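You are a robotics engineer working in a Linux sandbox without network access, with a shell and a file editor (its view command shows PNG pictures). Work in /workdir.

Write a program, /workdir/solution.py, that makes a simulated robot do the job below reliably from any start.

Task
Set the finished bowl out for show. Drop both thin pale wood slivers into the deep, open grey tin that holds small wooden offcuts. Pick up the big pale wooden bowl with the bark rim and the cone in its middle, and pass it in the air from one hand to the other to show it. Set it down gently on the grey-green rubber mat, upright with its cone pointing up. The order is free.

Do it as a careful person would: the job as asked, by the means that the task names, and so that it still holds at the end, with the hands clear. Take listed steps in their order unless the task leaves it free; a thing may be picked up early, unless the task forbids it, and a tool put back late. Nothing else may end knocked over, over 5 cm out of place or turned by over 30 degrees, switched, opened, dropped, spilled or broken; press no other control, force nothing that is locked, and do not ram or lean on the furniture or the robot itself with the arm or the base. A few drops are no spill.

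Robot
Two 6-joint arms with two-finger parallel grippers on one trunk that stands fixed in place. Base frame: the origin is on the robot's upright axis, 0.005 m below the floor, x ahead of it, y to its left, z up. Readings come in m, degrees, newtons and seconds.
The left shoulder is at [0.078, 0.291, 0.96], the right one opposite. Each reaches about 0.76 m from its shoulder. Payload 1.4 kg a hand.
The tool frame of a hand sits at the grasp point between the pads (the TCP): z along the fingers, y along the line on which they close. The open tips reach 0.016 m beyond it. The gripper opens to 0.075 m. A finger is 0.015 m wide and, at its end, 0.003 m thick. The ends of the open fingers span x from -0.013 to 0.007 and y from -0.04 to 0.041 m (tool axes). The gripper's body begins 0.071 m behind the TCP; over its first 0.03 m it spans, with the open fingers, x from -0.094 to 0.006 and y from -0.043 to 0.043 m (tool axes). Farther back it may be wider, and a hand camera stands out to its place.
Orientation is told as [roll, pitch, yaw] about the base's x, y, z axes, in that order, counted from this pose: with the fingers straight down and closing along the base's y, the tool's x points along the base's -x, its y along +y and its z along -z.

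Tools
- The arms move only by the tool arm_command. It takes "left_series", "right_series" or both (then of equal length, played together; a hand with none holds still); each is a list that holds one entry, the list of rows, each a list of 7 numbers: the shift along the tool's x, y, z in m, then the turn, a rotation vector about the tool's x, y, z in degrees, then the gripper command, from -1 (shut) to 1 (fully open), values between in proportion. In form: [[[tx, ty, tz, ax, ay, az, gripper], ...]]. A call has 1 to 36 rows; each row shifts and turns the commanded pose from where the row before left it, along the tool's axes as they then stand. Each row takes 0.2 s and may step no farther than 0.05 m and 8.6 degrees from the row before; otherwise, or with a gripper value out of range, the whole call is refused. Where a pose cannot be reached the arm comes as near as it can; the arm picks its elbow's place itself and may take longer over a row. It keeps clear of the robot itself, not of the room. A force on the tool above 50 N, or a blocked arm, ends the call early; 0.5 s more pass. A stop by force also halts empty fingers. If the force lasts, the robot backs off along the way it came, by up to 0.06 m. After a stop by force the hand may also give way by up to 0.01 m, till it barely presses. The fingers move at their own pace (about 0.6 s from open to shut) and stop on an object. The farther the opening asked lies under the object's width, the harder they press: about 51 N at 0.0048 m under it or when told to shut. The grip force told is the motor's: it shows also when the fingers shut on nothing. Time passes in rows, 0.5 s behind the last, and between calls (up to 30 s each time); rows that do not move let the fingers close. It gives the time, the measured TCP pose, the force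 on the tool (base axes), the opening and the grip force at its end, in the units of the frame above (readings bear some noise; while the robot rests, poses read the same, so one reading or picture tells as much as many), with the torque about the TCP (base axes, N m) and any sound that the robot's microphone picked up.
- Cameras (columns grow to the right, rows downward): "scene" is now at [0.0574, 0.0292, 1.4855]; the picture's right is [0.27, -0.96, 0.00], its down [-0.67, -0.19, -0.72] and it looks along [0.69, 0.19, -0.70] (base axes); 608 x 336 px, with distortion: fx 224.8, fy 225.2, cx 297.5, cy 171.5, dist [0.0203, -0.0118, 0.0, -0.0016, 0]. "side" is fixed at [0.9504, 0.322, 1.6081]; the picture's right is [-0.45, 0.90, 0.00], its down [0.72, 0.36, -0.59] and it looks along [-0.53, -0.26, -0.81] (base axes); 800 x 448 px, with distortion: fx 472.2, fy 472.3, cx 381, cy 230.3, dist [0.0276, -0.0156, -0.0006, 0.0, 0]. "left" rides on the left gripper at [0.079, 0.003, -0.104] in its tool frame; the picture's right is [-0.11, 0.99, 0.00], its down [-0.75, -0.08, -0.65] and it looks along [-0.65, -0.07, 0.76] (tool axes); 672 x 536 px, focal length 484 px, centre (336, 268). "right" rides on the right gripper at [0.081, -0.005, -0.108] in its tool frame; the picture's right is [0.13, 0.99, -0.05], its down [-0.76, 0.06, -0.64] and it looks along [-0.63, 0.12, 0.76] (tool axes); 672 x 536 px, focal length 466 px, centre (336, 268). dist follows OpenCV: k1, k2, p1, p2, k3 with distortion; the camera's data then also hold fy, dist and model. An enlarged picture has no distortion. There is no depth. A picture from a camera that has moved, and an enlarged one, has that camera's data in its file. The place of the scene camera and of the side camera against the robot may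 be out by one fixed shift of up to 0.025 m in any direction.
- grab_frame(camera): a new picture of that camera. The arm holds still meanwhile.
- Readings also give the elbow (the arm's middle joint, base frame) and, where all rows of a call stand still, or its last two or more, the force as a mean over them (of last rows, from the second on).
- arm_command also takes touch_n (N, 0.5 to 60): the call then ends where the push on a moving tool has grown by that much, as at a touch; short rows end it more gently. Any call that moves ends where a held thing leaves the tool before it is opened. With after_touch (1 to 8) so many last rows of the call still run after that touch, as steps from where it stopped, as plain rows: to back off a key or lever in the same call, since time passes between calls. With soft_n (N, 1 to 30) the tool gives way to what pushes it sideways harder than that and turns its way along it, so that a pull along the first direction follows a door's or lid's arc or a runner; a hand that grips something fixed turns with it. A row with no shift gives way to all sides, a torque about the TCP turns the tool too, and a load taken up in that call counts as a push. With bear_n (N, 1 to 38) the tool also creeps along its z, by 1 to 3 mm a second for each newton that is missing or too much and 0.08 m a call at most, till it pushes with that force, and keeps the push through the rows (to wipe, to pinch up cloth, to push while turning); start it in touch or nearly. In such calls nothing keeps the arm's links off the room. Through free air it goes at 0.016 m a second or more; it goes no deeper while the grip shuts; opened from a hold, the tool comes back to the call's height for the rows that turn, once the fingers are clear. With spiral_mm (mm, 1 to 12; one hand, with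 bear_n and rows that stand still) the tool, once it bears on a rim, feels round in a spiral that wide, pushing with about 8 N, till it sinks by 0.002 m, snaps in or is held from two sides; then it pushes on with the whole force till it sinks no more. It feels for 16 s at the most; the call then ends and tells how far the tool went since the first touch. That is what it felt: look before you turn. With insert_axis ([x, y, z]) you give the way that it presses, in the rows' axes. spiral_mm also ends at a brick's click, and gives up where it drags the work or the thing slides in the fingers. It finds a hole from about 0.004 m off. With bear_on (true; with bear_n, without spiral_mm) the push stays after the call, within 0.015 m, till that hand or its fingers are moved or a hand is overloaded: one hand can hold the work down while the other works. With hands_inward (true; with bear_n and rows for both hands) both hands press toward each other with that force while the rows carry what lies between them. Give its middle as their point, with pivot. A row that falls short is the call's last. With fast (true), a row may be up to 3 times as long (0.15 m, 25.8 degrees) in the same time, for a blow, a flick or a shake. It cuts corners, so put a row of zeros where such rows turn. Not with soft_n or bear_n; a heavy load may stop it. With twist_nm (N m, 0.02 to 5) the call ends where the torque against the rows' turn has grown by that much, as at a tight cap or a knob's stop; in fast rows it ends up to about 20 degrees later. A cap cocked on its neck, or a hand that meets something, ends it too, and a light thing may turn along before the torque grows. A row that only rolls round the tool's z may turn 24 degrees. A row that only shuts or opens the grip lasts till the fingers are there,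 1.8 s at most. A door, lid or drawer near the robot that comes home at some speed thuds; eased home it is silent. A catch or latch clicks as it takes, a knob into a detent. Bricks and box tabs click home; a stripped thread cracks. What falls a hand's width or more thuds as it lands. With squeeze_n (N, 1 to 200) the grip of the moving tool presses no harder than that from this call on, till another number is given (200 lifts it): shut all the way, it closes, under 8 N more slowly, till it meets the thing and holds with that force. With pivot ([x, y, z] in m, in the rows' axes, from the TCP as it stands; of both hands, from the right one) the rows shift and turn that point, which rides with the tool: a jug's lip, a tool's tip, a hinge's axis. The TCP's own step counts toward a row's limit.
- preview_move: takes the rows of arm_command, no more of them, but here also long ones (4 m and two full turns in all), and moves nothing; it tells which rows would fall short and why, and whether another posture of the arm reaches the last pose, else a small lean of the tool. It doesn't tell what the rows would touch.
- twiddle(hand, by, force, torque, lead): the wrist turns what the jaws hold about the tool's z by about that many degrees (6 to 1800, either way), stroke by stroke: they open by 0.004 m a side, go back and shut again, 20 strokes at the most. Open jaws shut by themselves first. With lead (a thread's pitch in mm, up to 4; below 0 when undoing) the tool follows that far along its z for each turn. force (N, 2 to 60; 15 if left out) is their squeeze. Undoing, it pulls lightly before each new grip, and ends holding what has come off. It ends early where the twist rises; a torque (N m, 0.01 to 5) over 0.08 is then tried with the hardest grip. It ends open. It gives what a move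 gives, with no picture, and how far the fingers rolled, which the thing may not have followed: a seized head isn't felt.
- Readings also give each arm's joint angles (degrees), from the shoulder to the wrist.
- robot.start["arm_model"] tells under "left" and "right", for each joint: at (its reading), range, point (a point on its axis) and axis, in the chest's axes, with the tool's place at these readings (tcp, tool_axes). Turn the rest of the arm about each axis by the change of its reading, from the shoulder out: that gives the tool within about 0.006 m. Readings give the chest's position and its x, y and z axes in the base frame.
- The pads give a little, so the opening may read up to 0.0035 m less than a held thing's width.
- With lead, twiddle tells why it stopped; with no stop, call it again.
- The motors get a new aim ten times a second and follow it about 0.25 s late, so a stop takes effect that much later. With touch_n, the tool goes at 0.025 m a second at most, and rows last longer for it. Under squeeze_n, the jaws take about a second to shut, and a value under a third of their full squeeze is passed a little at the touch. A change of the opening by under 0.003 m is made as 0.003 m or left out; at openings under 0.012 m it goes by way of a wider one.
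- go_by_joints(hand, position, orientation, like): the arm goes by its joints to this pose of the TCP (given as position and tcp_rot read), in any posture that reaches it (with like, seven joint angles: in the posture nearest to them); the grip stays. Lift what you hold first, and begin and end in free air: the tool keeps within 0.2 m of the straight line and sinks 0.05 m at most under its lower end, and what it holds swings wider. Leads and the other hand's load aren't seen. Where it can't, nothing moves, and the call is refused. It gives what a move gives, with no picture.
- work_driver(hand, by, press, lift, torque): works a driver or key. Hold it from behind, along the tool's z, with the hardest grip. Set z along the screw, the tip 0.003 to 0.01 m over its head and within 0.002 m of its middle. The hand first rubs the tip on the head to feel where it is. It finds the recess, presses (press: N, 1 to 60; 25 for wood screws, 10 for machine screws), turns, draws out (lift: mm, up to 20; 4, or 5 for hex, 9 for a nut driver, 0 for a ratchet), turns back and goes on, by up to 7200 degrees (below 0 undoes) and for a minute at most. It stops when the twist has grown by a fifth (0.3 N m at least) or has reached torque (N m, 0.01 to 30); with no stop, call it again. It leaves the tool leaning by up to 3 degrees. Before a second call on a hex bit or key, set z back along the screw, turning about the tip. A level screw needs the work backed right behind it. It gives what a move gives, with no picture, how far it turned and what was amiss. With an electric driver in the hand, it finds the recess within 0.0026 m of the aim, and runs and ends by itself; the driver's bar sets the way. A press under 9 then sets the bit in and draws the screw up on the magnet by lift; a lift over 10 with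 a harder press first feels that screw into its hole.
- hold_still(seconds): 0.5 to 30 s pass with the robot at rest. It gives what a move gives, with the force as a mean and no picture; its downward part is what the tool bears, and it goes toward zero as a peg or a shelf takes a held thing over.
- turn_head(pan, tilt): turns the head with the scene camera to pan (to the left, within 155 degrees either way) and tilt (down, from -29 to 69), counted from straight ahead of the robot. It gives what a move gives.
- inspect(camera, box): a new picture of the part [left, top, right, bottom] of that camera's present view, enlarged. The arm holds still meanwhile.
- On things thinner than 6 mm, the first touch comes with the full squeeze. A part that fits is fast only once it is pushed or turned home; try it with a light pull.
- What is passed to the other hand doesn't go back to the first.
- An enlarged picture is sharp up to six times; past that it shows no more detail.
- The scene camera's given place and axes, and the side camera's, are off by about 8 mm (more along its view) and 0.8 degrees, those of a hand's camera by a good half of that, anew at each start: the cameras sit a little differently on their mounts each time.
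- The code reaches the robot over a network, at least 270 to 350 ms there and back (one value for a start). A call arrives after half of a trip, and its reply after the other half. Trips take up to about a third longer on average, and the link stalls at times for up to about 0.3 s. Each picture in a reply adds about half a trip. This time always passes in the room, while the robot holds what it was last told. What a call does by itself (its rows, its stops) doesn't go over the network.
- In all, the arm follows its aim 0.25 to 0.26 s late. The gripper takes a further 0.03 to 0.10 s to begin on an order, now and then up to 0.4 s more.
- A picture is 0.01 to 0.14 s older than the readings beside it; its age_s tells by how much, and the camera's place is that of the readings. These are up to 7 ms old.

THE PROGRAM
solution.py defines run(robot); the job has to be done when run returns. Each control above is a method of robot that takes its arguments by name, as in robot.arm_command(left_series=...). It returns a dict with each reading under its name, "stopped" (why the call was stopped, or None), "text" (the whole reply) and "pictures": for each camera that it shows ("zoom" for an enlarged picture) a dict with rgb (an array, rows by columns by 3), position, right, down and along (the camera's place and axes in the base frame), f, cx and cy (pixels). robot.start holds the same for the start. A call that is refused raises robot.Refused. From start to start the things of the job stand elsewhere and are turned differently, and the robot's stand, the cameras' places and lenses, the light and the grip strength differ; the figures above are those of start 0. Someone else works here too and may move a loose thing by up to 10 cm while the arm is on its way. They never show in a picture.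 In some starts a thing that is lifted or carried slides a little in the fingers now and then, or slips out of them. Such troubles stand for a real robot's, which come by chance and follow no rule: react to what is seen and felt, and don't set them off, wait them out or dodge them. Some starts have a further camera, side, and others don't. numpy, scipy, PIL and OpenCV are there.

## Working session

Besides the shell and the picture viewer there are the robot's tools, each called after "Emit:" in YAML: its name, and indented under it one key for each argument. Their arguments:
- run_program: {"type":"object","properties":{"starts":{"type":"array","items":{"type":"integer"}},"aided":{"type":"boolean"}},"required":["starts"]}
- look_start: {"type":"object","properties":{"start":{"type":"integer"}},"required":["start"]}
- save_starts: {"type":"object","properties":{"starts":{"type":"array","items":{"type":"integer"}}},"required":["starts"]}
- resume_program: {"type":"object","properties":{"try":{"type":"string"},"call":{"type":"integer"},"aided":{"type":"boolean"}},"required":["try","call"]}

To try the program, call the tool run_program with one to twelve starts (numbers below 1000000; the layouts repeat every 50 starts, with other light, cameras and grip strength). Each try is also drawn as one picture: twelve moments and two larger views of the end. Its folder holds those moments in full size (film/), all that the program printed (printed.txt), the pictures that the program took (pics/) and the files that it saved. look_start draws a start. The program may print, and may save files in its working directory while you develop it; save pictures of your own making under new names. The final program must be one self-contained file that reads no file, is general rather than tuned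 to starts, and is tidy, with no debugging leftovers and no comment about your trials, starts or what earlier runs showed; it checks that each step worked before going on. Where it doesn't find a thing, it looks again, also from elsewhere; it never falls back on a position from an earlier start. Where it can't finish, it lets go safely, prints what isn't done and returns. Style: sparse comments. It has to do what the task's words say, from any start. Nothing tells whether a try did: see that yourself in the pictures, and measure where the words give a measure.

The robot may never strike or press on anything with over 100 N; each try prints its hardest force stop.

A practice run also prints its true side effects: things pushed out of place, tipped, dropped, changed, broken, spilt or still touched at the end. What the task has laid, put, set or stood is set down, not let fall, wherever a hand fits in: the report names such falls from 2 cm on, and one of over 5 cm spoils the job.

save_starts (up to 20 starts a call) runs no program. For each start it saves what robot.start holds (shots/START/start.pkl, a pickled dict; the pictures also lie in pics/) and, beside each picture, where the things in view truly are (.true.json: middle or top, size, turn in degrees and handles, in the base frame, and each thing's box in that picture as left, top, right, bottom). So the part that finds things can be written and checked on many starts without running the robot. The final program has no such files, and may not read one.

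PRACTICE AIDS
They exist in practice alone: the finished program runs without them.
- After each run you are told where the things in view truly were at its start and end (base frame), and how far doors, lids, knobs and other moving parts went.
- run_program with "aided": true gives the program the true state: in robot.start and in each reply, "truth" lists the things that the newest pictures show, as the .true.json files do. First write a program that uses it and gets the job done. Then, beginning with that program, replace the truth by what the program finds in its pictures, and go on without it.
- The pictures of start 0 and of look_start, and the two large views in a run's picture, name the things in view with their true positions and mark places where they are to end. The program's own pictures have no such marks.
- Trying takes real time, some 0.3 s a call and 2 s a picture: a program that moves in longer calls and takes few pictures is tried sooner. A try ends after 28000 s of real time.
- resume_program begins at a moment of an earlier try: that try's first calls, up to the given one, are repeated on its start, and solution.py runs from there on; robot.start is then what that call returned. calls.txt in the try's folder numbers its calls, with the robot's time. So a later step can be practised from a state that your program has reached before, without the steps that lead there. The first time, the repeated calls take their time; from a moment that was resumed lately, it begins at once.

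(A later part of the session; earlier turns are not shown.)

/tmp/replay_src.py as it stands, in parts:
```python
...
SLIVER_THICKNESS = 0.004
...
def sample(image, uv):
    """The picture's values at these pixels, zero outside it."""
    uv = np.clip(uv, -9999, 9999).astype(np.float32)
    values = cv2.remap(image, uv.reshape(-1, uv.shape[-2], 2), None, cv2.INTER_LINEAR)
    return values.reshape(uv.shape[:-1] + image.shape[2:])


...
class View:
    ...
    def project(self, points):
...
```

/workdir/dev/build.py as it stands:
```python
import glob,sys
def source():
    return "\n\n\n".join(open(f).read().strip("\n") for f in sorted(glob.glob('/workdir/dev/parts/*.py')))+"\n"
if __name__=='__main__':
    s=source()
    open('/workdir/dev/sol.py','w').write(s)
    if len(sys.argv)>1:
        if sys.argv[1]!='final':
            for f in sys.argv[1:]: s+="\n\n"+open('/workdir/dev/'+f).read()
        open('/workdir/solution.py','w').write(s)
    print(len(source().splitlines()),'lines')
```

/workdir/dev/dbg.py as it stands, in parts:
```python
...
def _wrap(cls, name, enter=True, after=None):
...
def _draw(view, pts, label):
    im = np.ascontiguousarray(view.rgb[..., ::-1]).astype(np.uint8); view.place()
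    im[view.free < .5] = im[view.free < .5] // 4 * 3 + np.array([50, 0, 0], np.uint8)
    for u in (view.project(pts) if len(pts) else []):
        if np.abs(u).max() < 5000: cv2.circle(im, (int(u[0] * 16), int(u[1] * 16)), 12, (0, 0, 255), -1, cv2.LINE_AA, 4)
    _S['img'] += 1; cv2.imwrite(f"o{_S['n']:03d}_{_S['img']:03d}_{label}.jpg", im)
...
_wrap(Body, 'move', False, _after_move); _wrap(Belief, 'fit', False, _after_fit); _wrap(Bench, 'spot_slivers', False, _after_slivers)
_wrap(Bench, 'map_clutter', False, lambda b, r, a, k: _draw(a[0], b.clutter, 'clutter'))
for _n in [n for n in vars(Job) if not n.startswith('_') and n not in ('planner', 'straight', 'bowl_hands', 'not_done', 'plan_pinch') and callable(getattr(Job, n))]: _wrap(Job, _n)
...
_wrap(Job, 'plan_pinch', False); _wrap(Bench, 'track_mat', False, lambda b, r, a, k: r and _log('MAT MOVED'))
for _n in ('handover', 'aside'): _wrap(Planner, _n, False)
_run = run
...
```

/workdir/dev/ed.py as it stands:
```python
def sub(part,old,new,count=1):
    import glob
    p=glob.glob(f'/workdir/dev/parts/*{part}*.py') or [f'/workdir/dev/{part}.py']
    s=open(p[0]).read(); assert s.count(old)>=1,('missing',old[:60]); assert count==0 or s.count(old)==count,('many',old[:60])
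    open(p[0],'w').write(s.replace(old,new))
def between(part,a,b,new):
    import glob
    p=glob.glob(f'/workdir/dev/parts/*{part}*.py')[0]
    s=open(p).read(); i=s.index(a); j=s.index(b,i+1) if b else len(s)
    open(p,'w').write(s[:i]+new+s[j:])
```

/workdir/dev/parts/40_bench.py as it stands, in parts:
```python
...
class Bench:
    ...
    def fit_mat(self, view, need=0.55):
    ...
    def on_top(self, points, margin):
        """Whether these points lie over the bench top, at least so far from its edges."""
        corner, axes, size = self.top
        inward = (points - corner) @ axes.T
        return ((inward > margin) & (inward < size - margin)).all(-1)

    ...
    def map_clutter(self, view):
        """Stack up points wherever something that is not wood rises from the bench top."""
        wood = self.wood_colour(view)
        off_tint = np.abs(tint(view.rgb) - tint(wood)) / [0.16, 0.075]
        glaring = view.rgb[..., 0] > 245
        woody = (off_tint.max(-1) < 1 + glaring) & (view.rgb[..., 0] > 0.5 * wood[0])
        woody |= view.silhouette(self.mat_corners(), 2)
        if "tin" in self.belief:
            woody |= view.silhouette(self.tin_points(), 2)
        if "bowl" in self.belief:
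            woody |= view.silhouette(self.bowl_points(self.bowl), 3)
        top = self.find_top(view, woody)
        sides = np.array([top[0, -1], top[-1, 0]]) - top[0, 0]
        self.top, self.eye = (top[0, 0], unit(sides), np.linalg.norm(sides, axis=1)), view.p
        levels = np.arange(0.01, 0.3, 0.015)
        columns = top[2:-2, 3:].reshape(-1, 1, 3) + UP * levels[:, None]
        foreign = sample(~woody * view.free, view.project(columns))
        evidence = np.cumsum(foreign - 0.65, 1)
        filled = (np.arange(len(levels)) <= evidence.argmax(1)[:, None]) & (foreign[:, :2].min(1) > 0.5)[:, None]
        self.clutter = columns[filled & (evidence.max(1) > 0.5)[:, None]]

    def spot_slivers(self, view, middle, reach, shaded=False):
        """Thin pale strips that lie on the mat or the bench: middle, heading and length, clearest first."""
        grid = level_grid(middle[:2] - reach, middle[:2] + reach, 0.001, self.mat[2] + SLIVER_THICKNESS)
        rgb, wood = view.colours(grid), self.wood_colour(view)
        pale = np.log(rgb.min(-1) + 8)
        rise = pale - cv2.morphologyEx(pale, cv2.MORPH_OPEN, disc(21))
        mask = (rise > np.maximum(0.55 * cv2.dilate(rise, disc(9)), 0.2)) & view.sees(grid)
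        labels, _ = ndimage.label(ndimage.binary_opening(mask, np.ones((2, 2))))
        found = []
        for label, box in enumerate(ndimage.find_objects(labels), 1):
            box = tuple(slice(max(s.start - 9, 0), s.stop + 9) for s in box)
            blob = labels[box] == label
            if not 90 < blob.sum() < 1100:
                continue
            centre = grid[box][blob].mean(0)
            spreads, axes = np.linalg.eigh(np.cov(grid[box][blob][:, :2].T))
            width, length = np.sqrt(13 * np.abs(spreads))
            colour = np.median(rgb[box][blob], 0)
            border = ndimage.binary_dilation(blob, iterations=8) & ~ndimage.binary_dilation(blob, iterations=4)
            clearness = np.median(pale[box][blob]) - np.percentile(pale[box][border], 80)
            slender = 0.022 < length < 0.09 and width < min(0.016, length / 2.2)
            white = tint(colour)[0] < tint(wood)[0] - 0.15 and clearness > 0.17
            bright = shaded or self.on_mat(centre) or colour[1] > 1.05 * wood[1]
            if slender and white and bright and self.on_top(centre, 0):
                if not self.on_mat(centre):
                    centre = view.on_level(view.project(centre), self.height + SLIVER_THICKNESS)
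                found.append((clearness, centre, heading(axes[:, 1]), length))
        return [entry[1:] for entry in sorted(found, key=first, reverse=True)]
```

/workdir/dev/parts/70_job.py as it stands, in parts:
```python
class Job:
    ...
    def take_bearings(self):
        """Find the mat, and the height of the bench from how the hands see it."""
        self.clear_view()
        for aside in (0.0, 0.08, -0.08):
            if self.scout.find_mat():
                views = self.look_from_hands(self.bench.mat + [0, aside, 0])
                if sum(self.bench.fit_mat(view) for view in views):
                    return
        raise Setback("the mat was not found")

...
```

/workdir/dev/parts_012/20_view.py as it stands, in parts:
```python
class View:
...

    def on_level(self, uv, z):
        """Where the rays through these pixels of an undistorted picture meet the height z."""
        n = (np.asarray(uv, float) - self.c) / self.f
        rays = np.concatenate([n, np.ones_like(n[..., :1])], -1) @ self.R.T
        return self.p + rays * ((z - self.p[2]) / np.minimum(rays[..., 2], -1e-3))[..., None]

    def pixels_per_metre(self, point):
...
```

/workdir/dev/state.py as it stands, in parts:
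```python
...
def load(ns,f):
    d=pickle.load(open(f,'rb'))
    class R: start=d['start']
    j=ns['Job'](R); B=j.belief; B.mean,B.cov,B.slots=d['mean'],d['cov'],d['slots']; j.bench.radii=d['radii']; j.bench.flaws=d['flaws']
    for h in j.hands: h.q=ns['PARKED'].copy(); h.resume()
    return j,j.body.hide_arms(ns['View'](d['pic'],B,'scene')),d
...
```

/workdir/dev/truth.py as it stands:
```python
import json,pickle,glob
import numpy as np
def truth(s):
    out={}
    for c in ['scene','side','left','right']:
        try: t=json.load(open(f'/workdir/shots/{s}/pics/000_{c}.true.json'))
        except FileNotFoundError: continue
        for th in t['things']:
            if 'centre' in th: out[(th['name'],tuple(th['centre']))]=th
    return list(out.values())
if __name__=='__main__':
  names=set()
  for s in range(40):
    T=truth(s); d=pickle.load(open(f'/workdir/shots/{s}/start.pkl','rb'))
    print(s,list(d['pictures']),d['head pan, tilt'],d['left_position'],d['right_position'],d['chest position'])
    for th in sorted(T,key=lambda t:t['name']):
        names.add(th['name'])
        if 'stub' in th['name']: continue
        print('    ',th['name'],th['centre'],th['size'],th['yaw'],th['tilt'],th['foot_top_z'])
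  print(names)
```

View /tmp/m.jpg

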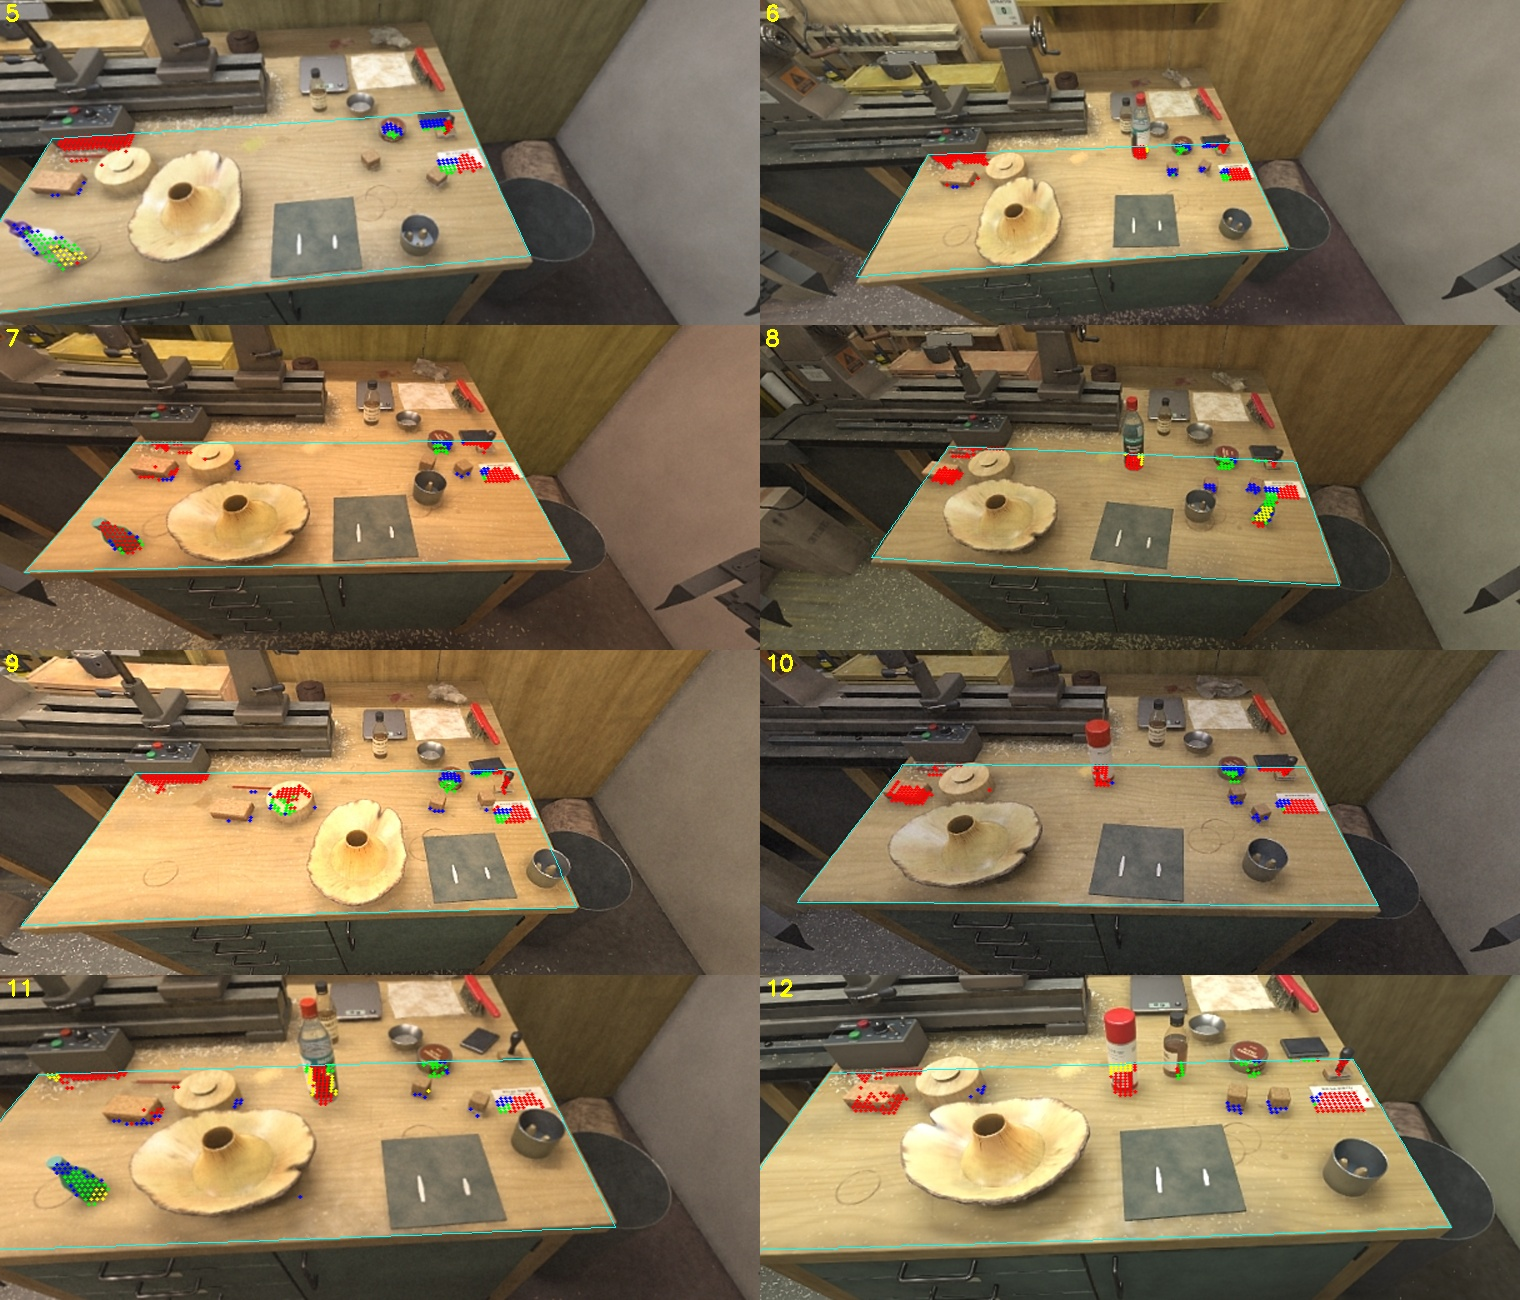

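```bash
cd /workdir/dev; python - <<'E'
from ed import *
between('bench','        foreign = sample(~woody','    def spot_slivers','''        foreign = sample(~woody * view.free, view.project(columns))
        bare = sample(woody * view.free, view.project(columns))
        # Beyond the bench's edge nothing looks like its top, so that tells little.
        evidence = np.cumsum(np.where(self.on_top(view.behind(columns, self.height), 0), 0.35 * foreign - 0.65 * bare, 0.03), 1)
        filled = (np.arange(len(levels)) <= evidence.argmax(1)[:, None]) & (foreign[:, :2].min(1) > 0.7)[:, None]
        self.clutter = columns[filled]

''')
sub('view','''    def on_level(self, uv, z):
        """Where the rays through these pixels of an undistorted picture meet the height z."""
        n = (np.asarray(uv, float) - self.c) / self.f
        rays = np.concatenate([n, np.ones_like(n[..., :1])], -1) @ self.R.T
        return self.p + rays * ((z - self.p[2]) / np.minimum(rays[..., 2], -1e-3))[..., None]
''','''    def behind(self, points, z):
        """Where the rays through these points meet the height z."""
        rays = points - self.p
        return self.p + rays * ((z - self.p[2]) / np.minimum(rays[..., 2], -1e-3))[..., None]

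    def on_level(self, uv, z):
        """The same for the rays through these pixels of an undistorted picture."""
        n = (np.asarray(uv, float) - self.c) / self.f
        return self.behind(self.p + np.concatenate([n, np.ones_like(n[..., :1])], -1) @ self.R.T, z)
''')
sub('bench','view.on_level(view.project(centre), self.height + SLIVER_THICKNESS)','view.behind(centre, self.height + SLIVER_THICKNESS)')
sub('job','''                if sum(self.bench.fit_mat(view) for view in views):
                    return
''','''                unfitted = [view for view in views if not self.bench.fit_mat(view)]
                if len(unfitted) == 1:
                    self.bench.fit_mat(unfitted[0])
                if len(unfitted) < 2:
                    return
''')
sub('dbg',"('handover', 'aside')","('handover', 'aside', 'righting')")
sub('dbg',"_wrap(Bench, 'map_clutter', False, lambda b, r, a, k: _draw(a[0], b.clutter, 'clutter'))","""def _after_clutter(b, r, a, k):
    _draw(a[0], b.clutter, 'clutter'); B = b.belief
    rep = [x[2] for x in _REC if x[0] == 'grab_frame' and 'scene' in x[2]['pictures']][-1]
    if 'bowl' in B: pickle.dump(dict(mean=B.mean, cov=B.cov, slots=B.slots, radii=b.radii, flaws=b.flaws, pic=rep['pictures']['scene'], truth=rep.get('truth'), start={k: v for k, v in _REC[0][2].items() if k != 'pictures'}), open(f"state{_S['n']:03d}.pkl", 'wb'))
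_wrap(Bench, 'map_clutter', False, _after_clutter)""")
E
python build.py dbg.py
```

```text
1646 lines
```

Emit:
run_program:
  starts: [5,18,20,26,28,35,36,37,39]
  aided: true

```text
start 5: the program ran to its end; ended at 244 s after 133 calls; force stops 0; side effects: none; picture: runs/013_start5/film.png
truly, at the start (base frame, m): wood sliver middle [0.424, 0.154, 0.772], turned 7.0 degrees; scrap tin middle [0.439, -0.134, 0.793], turned -167.0 degrees; wood sliver middle [0.431, 0.067, 0.772], turned 7.0 degrees; volcano bowl middle [0.499, 0.415, 0.824], turned -176.0 degrees; rubber mat top [0.456, 0.118, 0.771], turned 5.0 degrees; parted off stub middle [0.419, -0.138, 0.781], turned -167.0 degrees; parted off stub middle [0.445, -0.114, 0.782], turned -167.0 degrees; parted off stub middle [0.453, -0.148, 0.782], turned -167.0 degrees; rubber mat middle [0.456, 0.118, 0.768], turned 7.0 degrees; felt wax applicator middle [0.633, -0.203, 0.784], turned 45.0 degrees
truly, at the end (base frame, m): wood sliver middle [0.446, -0.134, 0.778], turned 55.0 degrees; scrap tin middle [0.439, -0.134, 0.793], turned -167.0 degrees; wood sliver middle [0.457, -0.132, 0.771], turned -16.0 degrees; volcano bowl middle [0.458, 0.132, 0.829], turned 140.0 degrees; rubber mat top [0.46, 0.134, 0.771], turned 4.0 degrees; glue bottle middle [0.385, 0.68, 0.849], turned 114.0 degrees
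truly, parts that move: bench cupboard door turns from 0 (shut) to 100 (open) degrees: 0 at the start, 0 to 0 on the way, 0 at the end; top drawer slides from 0 (shut) to 347 (open) mm: 0 at the start, 0 to 0 on the way, 0 at the end; second drawer slides from 0 (shut) to 347 (open) mm: 0 at the start, 0 to 0 on the way, 0 at the end
Done.

start 18: the program ran to its end; ended at 301 s after 153 calls; force stops 0; side effects: none; picture: runs/013_start18/film.png
truly, at the start (base frame, m): wood sliver middle [0.416, 0.179, 0.771], turned 8.0 degrees; scrap tin middle [0.469, -0.102, 0.792], turned 10.0 degrees; wood sliver middle [0.424, 0.094, 0.771], turned 8.0 degrees; volcano bowl middle [0.458, 0.391, 0.822], turned 12.0 degrees; rubber mat top [0.448, 0.144, 0.769], turned 6.0 degrees; parted off stub middle [0.456, -0.087, 0.78], turned 10.0 degrees; parted off stub middle [0.462, -0.122, 0.782], turned 10.0 degrees; rubber mat middle [0.448, 0.144, 0.767], turned 8.0 degrees; parted off stub middle [0.489, -0.099, 0.779], turned 10.0 degrees; lid middle [0.351, 0.609, 0.894], turned -112.0 degrees; glue bottle middle [0.464, -0.293, 0.844], turned 168.0 degrees; oil bottle middle [0.351, 0.609, 0.831], turned -112.0 degrees; oil applicator middle [0.634, -0.083, 0.783], turned 58.0 degrees
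truly, at the end (base frame, m): wood sliver middle [0.467, -0.115, 0.773], turned -11.0 degrees; scrap tin middle [0.469, -0.102, 0.792], turned 10.0 degrees; wood sliver middle [0.475, -0.093, 0.773], turned 44.0 degrees; volcano bowl middle [0.446, 0.138, 0.826], turned -79.0 degrees; rubber mat top [0.448, 0.144, 0.769], turned 6.0 degrees; lid middle [0.351, 0.609, 0.894], turned -112.0 degrees; oil bottle middle [0.351, 0.609, 0.831], turned -112.0 degrees; glue bottle middle [0.464, -0.293, 0.844], turned 168.0 degrees
truly, parts that move: bench cupboard door turns from 0 (shut) to 100 (open) degrees: 0 at the start, 0 to 0 on the way, 0 at the end; top drawer slides from 0 (shut) to 341 (open) mm: 0 at the start, 0 to 0 on the way, 0 at the end; second drawer slides from 0 (shut) to 341 (open) mm: 0 at the start, 0 to 0 on the way, 0 at the end
Setback: the sliver no longer lies where it lay.
Done.

start 20: the program ran to its end; ended at 246 s after 138 calls; force stops 0; side effects: none; picture: runs/013_start20/film.png
truly, at the start (base frame, m): wood sliver middle [0.427, -0.138, 0.868], turned 0.0 degrees; scrap tin middle [0.392, -0.481, 0.892], turned 99.0 degrees; wood sliver middle [0.423, -0.234, 0.868], turned 0.0 degrees; volcano bowl middle [0.496, 0.24, 0.925], turned 83.0 degrees; rubber mat top [0.457, -0.182, 0.866], turned -2.0 degrees; rubber mat middle [0.457, -0.182, 0.863], turned 0.0 degrees; parted off stub middle [0.388, -0.459, 0.876], turned 99.0 degrees; parted off stub middle [0.413, -0.49, 0.881], turned 99.0 degrees; parted off stub middle [0.374, -0.496, 0.878], turned 99.0 degrees; deionised water bottle middle [0.436, 0.561, 0.988], turned 94.0 degrees; lid middle [0.436, 0.561, 1.107], turned 94.0 degrees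; felt wax applicator middle [0.637, -0.387, 0.883], turned 12.0 degrees; oil applicator middle [0.686, -0.237, 0.883], turned 22.0 degrees; mount board show card middle [0.679, -0.518, 0.862], turned -87.0 degrees; lid middle [0.6, 0.517, 1.006], turned 36.0 degrees; oil bottle middle [0.6, 0.517, 0.936], turned 36.0 degrees
truly, at the end (base frame, m): wood sliver middle [0.381, -0.477, 0.874], turned 24.0 degrees; scrap tin middle [0.392, -0.481, 0.892], turned 99.0 degrees; wood sliver middle [0.384, -0.483, 0.867], turned -50.0 degrees; volcano bowl middle [0.455, -0.179, 0.931], turned -7.0 degrees; rubber mat top [0.458, -0.181, 0.866], turned -2.0 degrees; parted off stub middle [0.373, -0.497, 0.878], turned 99.0 degrees; parted off stub middle [0.388, -0.458, 0.876], turned 99.0 degrees; lid middle [0.436, 0.561, 1.107], turned 94.0 degrees; parted off stub middle [0.413, -0.49, 0.881], turned 99.0 degrees; deionised water bottle middle [0.436, 0.561, 0.988], turned 94.0 degrees
truly, parts that move: bench cupboard door turns from 0 (shut) to 100 (open) degrees: 0 at the start, 0 to 0 on the way, 0 at the end; top drawer slides from 0 (shut) to 384 (open) mm: 0 at the start, 0 to 0 on the way, 0 at the end
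Done.

start 26: the program ran to its end; ended at 231 s after 132 calls; force stops 0; side effects: none; picture: runs/013_start26/film.png
truly, at the start (base frame, m): wood sliver middle [0.473, -0.053, 0.865], turned -1.0 degrees; scrap tin middle [0.5, -0.386, 0.888], turned -132.0 degrees; wood sliver middle [0.468, -0.15, 0.865], turned -1.0 degrees; volcano bowl middle [0.507, 0.268, 0.923], turned 80.0 degrees; rubber mat top [0.503, -0.098, 0.863], turned -3.0 degrees; parted off stub middle [0.485, -0.402, 0.874], turned -132.0 degrees; rubber mat middle [0.503, -0.098, 0.861], turned -1.0 degrees; felt wax applicator middle [0.675, -0.373, 0.879], turned -66.0 degrees; lid middle [0.512, 0.582, 1.001], turned 2.0 degrees; oil applicator middle [0.707, -0.29, 0.879], turned 65.0 degrees; oil bottle middle [0.512, 0.582, 0.932], turned 2.0 degrees; mount board show card middle [0.717, -0.486, 0.859], turned -89.0 degrees; rubber stamp middle [0.777, -0.511, 0.9], turned -97.0 degrees; bench cupboard door middle [0.384, -0.149, 0.472], turned to 0.0 degrees (shut 0.0, open 100.0)
truly, at the end (base frame, m): wood sliver middle [0.493, -0.382, 0.871], turned 29.0 degrees; scrap tin middle [0.5, -0.386, 0.888], turned -132.0 degrees; wood sliver middle [0.493, -0.383, 0.864], turned 15.0 degrees; volcano bowl middle [0.507, -0.092, 0.928], turned -9.0 degrees; rubber mat top [0.508, -0.09, 0.863], turned -4.0 degrees; lid middle [0.512, 0.582, 1.001], turned 2.0 degrees; oil bottle middle [0.512, 0.582, 0.932], turned 2.0 degrees; parted off stub middle [0.485, -0.402, 0.874], turned -132.0 degrees; parted off stub middle [0.522, -0.39, 0.875], turned -132.0 degrees
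truly, parts that move: bench cupboard door turns from 0 (shut) to 100 (open) degrees: 0 at the start, 0 to 0 on the way, 0 at the end; top drawer slides from 0 (shut) to 387 (open) mm: 0 at the start, 0 to 0 on the way, 0 at the end; second drawer slides from 0 (shut) to 387 (open) mm: 0 at the start, 0 to 0 on the way, 0 at the end
Done.

start 28: the program ran to its end; ended at 274 s after 148 calls; force stops 0; side effects: none; picture: runs/013_start28/film.png
truly, at the start (base frame, m): wood sliver middle [0.445, 0.189, 0.854], turned 1.0 degrees; scrap tin middle [0.463, -0.081, 0.877], turned -32.0 degrees; wood sliver middle [0.443, 0.093, 0.854], turned 1.0 degrees; volcano bowl middle [0.424, 0.514, 0.911], turned 103.0 degrees; rubber mat top [0.476, 0.146, 0.852], turned -1.0 degrees; parted off stub middle [0.444, -0.092, 0.865], turned -32.0 degrees; parted off stub middle [0.482, -0.093, 0.862], turned -32.0 degrees; parted off stub middle [0.464, -0.059, 0.865], turned -32.0 degrees; oil bottle middle [0.618, -0.176, 0.925], turned 20.0 degrees; lid middle [0.618, -0.176, 0.999], turned 20.0 degrees; felt wax applicator middle [0.682, -0.271, 0.869], turned -20.0 degrees; oil applicator middle [0.668, -0.108, 0.869], turned 42.0 degrees; mount board show card middle [0.754, -0.353, 0.848], turned -83.0 degrees; top drawer middle [0.529, 0.56, 0.709], slid to 0.0 (shut 0.0, open 0.382)
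truly, at the end (base frame, m): wood sliver middle [0.455, -0.08, 0.862], turned -70.0 degrees; scrap tin middle [0.463, -0.081, 0.877], turned -32.0 degrees; wood sliver middle [0.463, -0.091, 0.856], turned -88.0 degrees; volcano bowl middle [0.474, 0.136, 0.917], turned 29.0 degrees; rubber mat top [0.477, 0.138, 0.852], turned 0.0 degrees
truly, parts that move: top drawer slides from 0 (shut) to 382 (open) mm: 0 at the start, 0 to 0 on the way, 0 at the end; bench cupboard door turns from 0 (shut) to 100 (open) degrees: 0 at the start, 0 to 0 on the way, 0 at the end; second drawer slides from 0 (shut) to 382 (open) mm: 0 at the start, 0 to 0 on the way, 0 at the end
Setback: the sliver no longer lies where it lay.
Done.

start 35: the program ran to its end; ended at 266 s after 140 calls; force stops 0; side effects: none; picture: runs/013_start35/film.png
truly, at the start (base frame, m): wood sliver middle [0.489, 0.087, 0.768], turned 3.0 degrees; scrap tin middle [0.496, -0.148, 0.788], turned -101.0 degrees; wood sliver middle [0.491, 0.002, 0.768], turned 3.0 degrees; volcano bowl middle [0.467, 0.419, 0.818], turned 105.0 degrees; rubber mat top [0.518, 0.049, 0.766], turned 1.0 degrees; parted off stub middle [0.48, -0.135, 0.779], turned -101.0 degrees; parted off stub middle [0.492, -0.168, 0.775], turned -101.0 degrees; lid middle [0.502, -0.306, 0.895], turned -109.0 degrees; parted off stub middle [0.514, -0.141, 0.776], turned -101.0 degrees; rubber mat middle [0.518, 0.049, 0.763], turned 3.0 degrees; oil bottle middle [0.502, -0.306, 0.83], turned -109.0 degrees
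truly, at the end (base frame, m): wood sliver middle [0.493, -0.153, 0.77], turned -10.0 degrees; scrap tin middle [0.496, -0.148, 0.788], turned -101.0 degrees; wood sliver middle [0.5, -0.155, 0.766], turned -26.0 degrees; volcano bowl middle [0.515, 0.052, 0.823], turned -45.0 degrees; rubber mat top [0.518, 0.049, 0.766], turned 1.0 degrees; lid middle [0.502, -0.306, 0.895], turned -109.0 degrees
truly, parts that move: bench cupboard door turns from 0 (shut) to 100 (open) degrees: 0 at the start, 0 to 0 on the way, 0 at the end; top drawer slides from 0 (shut) to 341 (open) mm: 0 at the start, 0 to 0 on the way, 0 at the end; second drawer slides from 0 (shut) to 341 (open) mm: 0 at the start, 0 to 0 on the way, 0 at the end
Done.

start 36: the program ran to its end; ended at 244 s after 135 calls; force stops 0; side effects: none; picture: runs/013_start36/film.png
truly, at the start (base frame, m): wood sliver middle [0.469, 0.121, 0.86], turned -2.0 degrees; scrap tin middle [0.532, -0.223, 0.884], turned 171.0 degrees; wood sliver middle [0.463, 0.024, 0.86], turned -2.0 degrees; volcano bowl middle [0.537, 0.545, 0.918], turned -80.0 degrees; rubber mat top [0.498, 0.076, 0.858], turned -4.0 degrees; parted off stub middle [0.509, -0.22, 0.869], turned 171.0 degrees; parted off stub middle [0.54, -0.244, 0.87], turned 171.0 degrees; parted off stub middle [0.545, -0.205, 0.871], turned 171.0 degrees; oil bottle middle [0.524, -0.441, 0.937], turned 122.0 degrees; lid middle [0.524, -0.441, 1.016], turned 122.0 degrees; rubber mat middle [0.498, 0.076, 0.856], turned -2.0 degrees; top drawer middle [0.603, 0.481, 0.713], slid to 0.0 (shut 0.0, open 0.388); felt wax applicator middle [0.726, -0.351, 0.876], turned -48.0 degrees; mount board show card middle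 [0.697, -0.469, 0.854], turned -91.0 degrees; oil applicator middle [0.757, -0.259, 0.876], turned -19.0 degrees; green dye bottle middle [0.74, 0.127, 0.904], turned 108.0 degrees
truly, at the end (base frame, m): wood sliver middle [0.543, -0.226, 0.863], turned 21.0 degrees; scrap tin middle [0.532, -0.223, 0.884], turned 171.0 degrees; wood sliver middle [0.528, -0.232, 0.859], turned 28.0 degrees; volcano bowl middle [0.508, 0.073, 0.924], turned -107.0 degrees; rubber mat top [0.499, 0.076, 0.858], turned -4.0 degrees; lid middle [0.524, -0.441, 1.016], turned 122.0 degrees; oil bottle middle [0.524, -0.441, 0.937], turned 122.0 degrees
truly, parts that move: top drawer slides from 0 (shut) to 388 (open) mm: 0 at the start, 0 to 0 on the way, 0 at the end; bench cupboard door turns from 0 (shut) to 100 (open) degrees: 0 at the start, 0 to 0 on the way, 0 at the end; second drawer slides from 0 (shut) to 388 (open) mm: 0 at the start, 0 to 0 on the way, 0 at the end
Done.

start 37: the program ran to its end; ended at 295 s after 186 calls; force stops 0; side effects: none; picture: runs/013_start37/film.png
truly, at the start (base frame, m): wood sliver middle [0.461, -0.094, 0.844], turned 8.0 degrees; scrap tin middle [0.607, -0.343, 0.868], turned 75.0 degrees; wood sliver middle [0.471, -0.188, 0.844], turned 8.0 degrees; volcano bowl middle [0.558, 0.16, 0.9], turned -1.0 degrees; rubber mat top [0.496, -0.133, 0.842], turned 6.0 degrees; oil bottle middle [0.501, -0.44, 0.912], turned 114.0 degrees; lid middle [0.501, -0.44, 0.983], turned 114.0 degrees; penetrating oil can middle [0.486, 0.392, 0.921], turned 64.0 degrees; rubber mat middle [0.496, -0.133, 0.839], turned 8.0 degrees; lid middle [0.486, 0.392, 0.996], turned 64.0 degrees; parted off stub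 middle [0.623, -0.359, 0.856], turned 75.0 degrees; felt wax applicator middle [0.705, -0.243, 0.856], turned -17.0 degrees; top drawer middle [0.537, 0.495, 0.701], slid to 0.0 (shut 0.0, open 0.376); oil applicator middle [0.713, -0.132, 0.856], turned 20.0 degrees; mount board show card middle [0.748, -0.407, 0.837], turned -86.0 degrees; birch blank middle [0.71, 0.43, 0.868], turned 5.0 degrees
truly, at the end (base frame, m): wood sliver middle [0.603, -0.336, 0.849], turned -20.0 degrees; scrap tin middle [0.607, -0.343, 0.868], turned 75.0 degrees; wood sliver middle [0.623, -0.334, 0.846], turned 54.0 degrees; volcano bowl middle [0.491, -0.131, 0.905], turned -75.0 degrees; rubber mat top [0.497, -0.132, 0.842], turned 6.0 degrees; lid middle [0.486, 0.392, 0.996], turned 64.0 degrees; lid middle [0.501, -0.44, 0.983], turned 114.0 degrees; penetrating oil can middle [0.486, 0.392, 0.921], turned 64.0 degrees; oil bottle middle [0.501, -0.44, 0.912], turned 114.0 degrees
truly, parts that move: top drawer slides from 0 (shut) to 376 (open) mm: 0 at the start, 0 to 0 on the way, 0 at the end; bench cupboard door turns from 0 (shut) to 100 (open) degrees: 0 at the start, 0 to 0 on the way, 0 at the end
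Setback: the sliver no longer lies where it lay.
Done.

start 39: the program ran to its end; ended at 6 s after 5 calls; force stops 0; side effects: none; picture: runs/013_start39/film.png
truly, at the start (base frame, m): wood sliver middle [0.436, 0.035, 0.842], turned -8.0 degrees; scrap tin middle [0.356, -0.257, 0.866], turned 12.0 degrees; wood sliver middle [0.419, -0.059, 0.842], turned -8.0 degrees; volcano bowl middle [0.468, 0.311, 0.899], turned 82.0 degrees; rubber mat top [0.46, -0.012, 0.84], turned -10.0 degrees; parted off stub middle [0.378, -0.252, 0.85], turned 12.0 degrees; oil bottle middle [0.5, -0.438, 0.908], turned 97.0 degrees; parted off stub middle [0.349, -0.279, 0.855], turned 12.0 degrees; felt wax applicator middle [0.599, -0.43, 0.855], turned -56.0 degrees; parted off stub middle [0.341, -0.24, 0.852], turned 12.0 degrees; oil applicator middle [0.669, -0.28, 0.855], turned 60.0 degrees; lid middle [0.5, -0.438, 0.977], turned 97.0 degrees; mount board show card middle [0.639, -0.544, 0.836], turned -93.0 degrees; rubber mat middle [0.46, -0.012, 0.838], turned -8.0 degrees; wax lid middle [0.814, -0.361, 0.868], turned 7.0 degrees; wax tin middle [0.814, -0.361, 0.85], turned 7.0 degrees
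truly, at the end (base frame, m): wood sliver middle [0.436, 0.035, 0.842], turned -8.0 degrees; scrap tin middle [0.356, -0.257, 0.866], turned 12.0 degrees; wood sliver middle [0.419, -0.059, 0.842], turned -8.0 degrees; volcano bowl middle [0.468, 0.311, 0.899], turned 82.0 degrees; rubber mat top [0.46, -0.012, 0.84], turned -10.0 degrees; parted off stub middle [0.378, -0.252, 0.85], turned 12.0 degrees; oil bottle middle [0.5, -0.438, 0.908], turned 97.0 degrees; parted off stub middle [0.349, -0.279, 0.855], turned 12.0 degrees; felt wax applicator middle [0.599, -0.43, 0.855], turned -56.0 degrees; parted off stub middle [0.341, -0.24, 0.852], turned 12.0 degrees; oil applicator middle [0.669, -0.28, 0.855], turned 60.0 degrees; lid middle [0.5, -0.438, 0.977], turned 97.0 degrees; mount board show card middle [0.639, -0.544, 0.836], turned -93.0 degrees; rubber mat middle [0.46, -0.012, 0.838], turned -8.0 degrees; wax lid middle [0.814, -0.361, 0.868], turned 7.0 degrees; wax tin middle [0.814, -0.361, 0.85], turned 7.0 degrees
Setback: a move was cut short: row 6 steps farther than a row can; nothing moved.
   ~~~^^^^^^^^^^
  File "solution.py", line 1201, in gap
    return np.min(self.gaps(*hand.balls(q, opening)))
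                  ~~~~~~~~~^^^^^^^^^^^^^^^^^^^^^^^^^
  File "solution.py", line 1171, in gaps
    floor = np.maximum(self.bench.height, PLATE_TOP * (centres[:, 0] - radii < PLATE_FRONT))
                       ^^^^^^^^^^^^^^^^^
  File "solution.py", line 674, in height
    return self.belief["mat"][2] - MAT_THICKNESS
           ~~~~~~~~~~~^^^^^^^
  File "solution.py", line 273, in __getitem__
    return self.mean[self.slots[name]]
                     ~~~~~~~~~~^^^^^^
KeyError: 'mat'
```

```bash
cd /workdir/dev; python summ.py 013; head -12 ../runs/013_start39/out.txt | cut -c1-200; python - <<'E'
import pickle,numpy as np
np.set_printoptions(suppress=True,precision=3,linewidth=200)
rec=pickle.load(open('/workdir/runs/013_start39/rec.pkl','rb'))
s=rec[0][2]; print({k:s[k] for k in s if 'position' in k or 'rot' in k or 'joint' in k})
n,k,r=rec[1]
for side in k: print(side,np.array(k[side][0])[:10])
E
for d in ../runs/013*; do f=$(ls $d/state*.pkl 2>/dev/null| head -1); [ -n "$f" ] && cp $f states/$(basename $d).pkl; done; python clut.py 5 18 20 26 28 35 36 37
```

```text
013_start5 pinch 0.0256r 0.382l 0.425r hand 1.17 F9 e14 sh 0.89 0.93 0.76 tilt 4
013_start18 pinch 0.182r 0.512l 0.024r 0.513l 0.517l hand 4.86 F8 e15 sh 0.88 0.92 0.86 tilt 4
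       23 42 recover (the sliver no longer lies where it lay)
013_start20 pinch 0.0517r 0.0543r 0.0558r hand 0.838 F10 e11 sh 0.96 0.94 0.74 tilt 2
       10 20 fit tin scene FAILED err [453 -10]
       40 71 fit tin scene FAILED err [453 -3]
       69 122 fit tin scene FAILED err [453 -3]
       80 129 fit tin scene FAILED err [453 -3]
      132 242 fit tin scene FAILED err [453 -3]
      138 242 fit mat scene FAILED err [6 -8 -5]
013_start26 pinch 0.00679r 0.00748r 0.00556r hand 0.929 F10 e16 sh 0.95 0.92 0.84 tilt 5
013_start28 pinch 0.503l 0.507l 0.487l 0.435l hand 1.17 F12 e19 sh 0.95 0.89 9 tilt 4
       50 90 recover (the sliver no longer lies where it lay)
013_start35 pinch 0.021r 0.38r 0.208r hand 3.27 F14 e16 sh 0.89 0.92 0.81 tilt 3
      126 235 fit mat scene FAILED err [-7 -3 1]
013_start36 pinch 0.0518r 1.12r 1.14r hand 1.26 F10 e26 sh 0.83 0.89 0.83 tilt 6
013_start37 pinch 0.37r 0.371r 0.37r 0.209r hand 1.69 F12 e21 sh 0.94 0.51 0.83 tilt 6
       51 87 recover (the sliver no longer lies where it lay)
      149 268 fit tin scene FAILED err [-315 146]
      150 268 fit tin scene FAILED err [-294 -64]
      151 268 fit tin scene FAILED err [-336 384]
      152 268 fit tin scene FAILED err [-140 -169]
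      153 268 fit tin scene FAILED err [-343 468]
      157 274 fit tin scene FAILED err [-273 -64]
      166 281 fit tin scene FAILED err [-357 594]
      167 281 fit tin scene FAILED err [-56 -15]
      169 281 fit tin scene FAILED err [-315 132]
      170 281 fit tin scene FAILED err [-357 -274]
      171 281 fit tin scene FAILED err [-294 -71]
      175 287 fit tin scene FAILED err [-357 6]
      176 287 fit tin scene FAILED err [-315 160]
      178 287 fit tin scene FAILED err [-357 -267]
      179 287 fit tin scene FAILED err [-294 -64]
      180 287 fit tin scene FAILED err [-336 426]
013_start39 pinch  hand F1 e0 sh 9 9 9 tilt -1
       0 0 REFUSED arm_command row 6 steps farther than a row can; nothing moved
       3 4 recover (a move was cut short: row 6 steps farther than a row can; nothing moved)
       job.recover(setback)
       File "solution.py", line 1626, in recover
      KeyError: 'mat'
  0     0 take_bearings ()
  0     0   clear_view ()
  0     0     REFUSED arm_command row 6 steps farther than a row can; nothing moved
  3     4 recover (a move was cut short: row 6 steps farther than a row can; nothing moved)
  3     4   let_go (left)
  3     4     withdraw (left)
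  4     6       mv l [238 461 1035] e [0 0 0] [0.0 0.0 0.0] q [-36 1 91 88 90 -36] w75.0/0 F [0 -0 -1] 
  4     6       park (left)
  4     6 Traceback (most recent call last):
  File "solution.py", line 1641, in run
    job.take_bearings()
    ~~~~~~~~~~~~~~~~~^^
{'left_position': [0.2381, 0.4612, 1.0347], 'left_tcp_rot': [-0.1, -0.5, 0.1], 'left_joint angles': [-36.2, 1.3, 0.0, 90.8, 87.6, 89.6, -36.1], 'right_position': [0.4967, -0.2989, 0.8728], 'right_tcp_rot': [-0.4, 0.1, 0.7], 'right_joint angles': [0.3, 52.4, 0.0, 53.2, 74.5, 90.4, -0.3], 'chest position': [-0.0002, -0.0, 0.96]}
left_series [[-0.001 -0.002 -0.001 -0.26  -0.355 -0.365  1.   ]
 [-0.002 -0.006 -0.002 -0.739 -1.094 -1.095  1.   ]
 [-0.003 -0.01  -0.004 -1.087 -1.913 -1.826  1.   ]
 [-0.003 -0.012 -0.005 -1.053 -2.418 -2.194  1.   ]
 [-0.002 -0.012 -0.005 -0.768 -2.519 -2.196  1.   ]
 [-0.002 -0.012 -0.005 -0.478 -2.587 -2.201  1.   ]
 [-0.001 -0.012 -0.005 -0.186 -2.62  -2.207  1.   ]
 [-0.    -0.011 -0.005  0.103 -2.621 -2.213  1.   ]
 [ 0.    -0.011 -0.005  0.384 -2.589 -2.22   1.   ]
 [ 0.001 -0.007 -0.004  0.317 -2.099 -2.392  1.   ]]
right_series [[-0.004 -0.    -0.005  0.006 -0.859  0.006  1.   ]
 [-0.013 -0.    -0.015  0.017 -2.613  0.018  1.   ]
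 [-0.02  -0.    -0.025  0.03  -4.561  0.032  1.   ]
 [-0.022 -0.    -0.032  0.038 -5.874  0.041  1.   ]
 [ 0.012  0.    -0.001 -0.024  3.04  -0.015  1.   ]
 [-0.01  -0.001 -0.069  0.012 -9.068  0.122  1.   ]
 [ 0.017 -0.    -0.035 -0.04  -0.299  0.065  1.   ]
 [ 0.023 -0.    -0.031 -0.04  -0.298  0.064  1.   ]
 [ 0.028  0.    -0.026 -0.04  -0.296  0.063  1.   ]
 [ 0.033  0.    -0.021 -0.039 -0.293  0.063  1.   ]]
37 oil bottle [0.501, -0.44] h 0.137 mapped 0.295
37 penetrating oil can [0.486, 0.392] h 0.155 mapped 0.235
36 oil bottle [0.524, -0.441] h 0.163 mapped 0.295
35 oil bottle [0.502, -0.306] h 0.133 mapped 0.04
28 oil bottle [0.618, -0.176] h 0.159 mapped 0.175
26 oil bottle [0.512, 0.582] h 0.149 mapped 0.07
20 deionised water bottle [0.436, 0.561] h 0.27 mapped 0.295
20 oil bottle [0.6, 0.517] h 0.166 mapped 0.1
18 glue bottle [0.464, -0.293] h 0.174 mapped 0.19
18 oil bottle [0.351, 0.609] h 0.148 mapped 0.07
```

View /tmp/m.jpg

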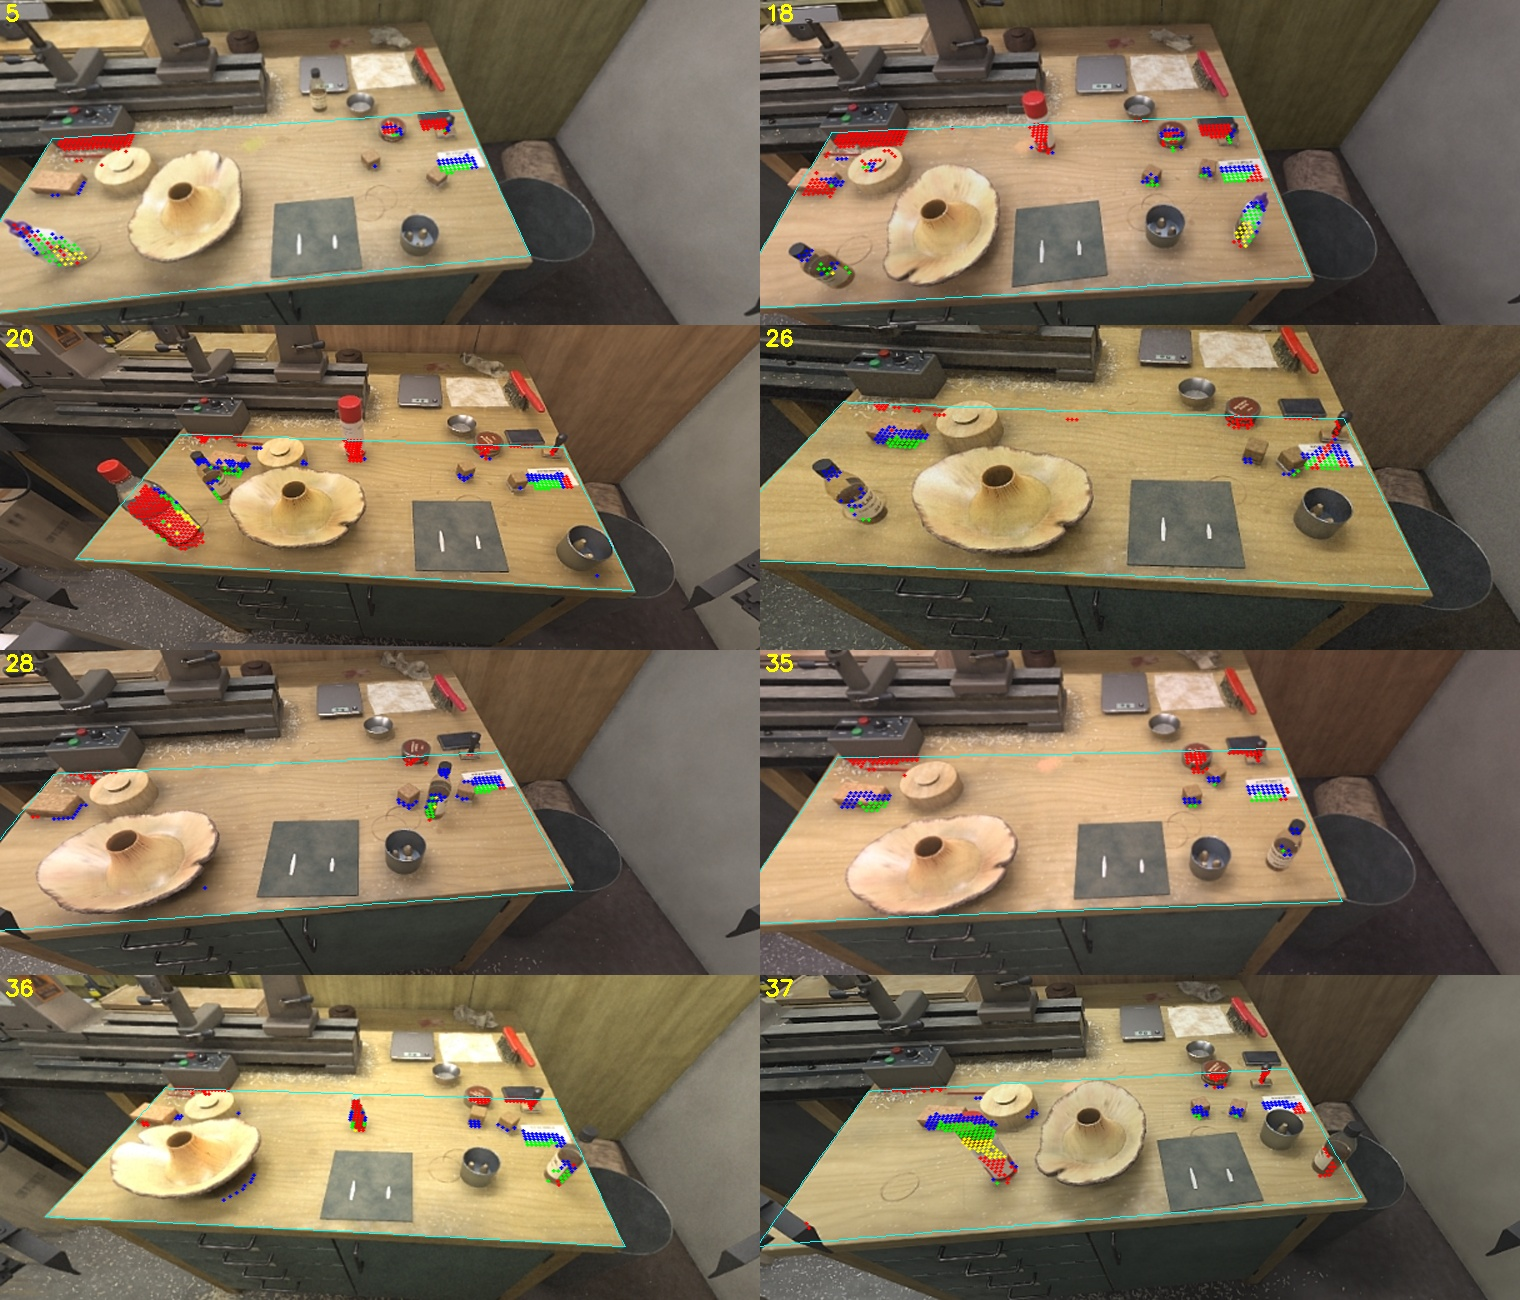

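Emit:
save_starts:
  starts: [89,139,50,51,52,53,54,55]

```text
shots/89: start.pkl, pics/000_scene.true.json, pics/000_right.true.json, pics/000_left.true.json, pics/000_side.true.json
shots/139: start.pkl, pics/000_scene.true.json, pics/000_right.true.json, pics/000_left.true.json, pics/000_side.true.json
shots/50: start.pkl, pics/000_scene.true.json, pics/000_right.true.json, pics/000_left.true.json, pics/000_side.true.json
shots/51: start.pkl, pics/000_scene.true.json, pics/000_right.true.json, pics/000_left.true.json, pics/000_side.true.json
shots/52: start.pkl, pics/000_scene.true.json, pics/000_right.true.json, pics/000_left.true.json, pics/000_side.true.json
shots/53: start.pkl, pics/000_scene.true.json, pics/000_right.true.json, pics/000_left.true.json, pics/000_side.true.json
shots/54: start.pkl, pics/000_scene.true.json, pics/000_right.true.json, pics/000_left.true.json, pics/000_side.true.json
shots/55: start.pkl, pics/000_scene.true.json, pics/000_right.true.json, pics/000_left.true.json, pics/000_side.true.json
```

```bash
cd /workdir/dev; python - <<'E'
import pickle,glob,numpy as np
from truth import truth
for s in list(range(40))+[89,139,50,51,52,53,54,55]:
    d=pickle.load(open(f'/workdir/shots/{s}/start.pkl','rb')); m=[t for t in truth(s) if t['name']=='rubber mat'][0]
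    print(s,np.round(d['left_position'],2),np.round(d['right_position'],2),round(m['centre'][2],2),end=' | ' if s%2==0 else '\n')
E
```

```text
0 [0.29 0.15 1.03] [ 0.26 -0.08  1.01] 0.77 | 1 [0.28 0.18 1.02] [ 0.26 -0.07  0.99] 0.74
2 [0.3  0.3  0.88] [ 0.31 -0.3   0.88] 0.87 | Traceback (most recent call last):
  File "<stdin>", line 4, in <module>
IndexError: list index out of range
```

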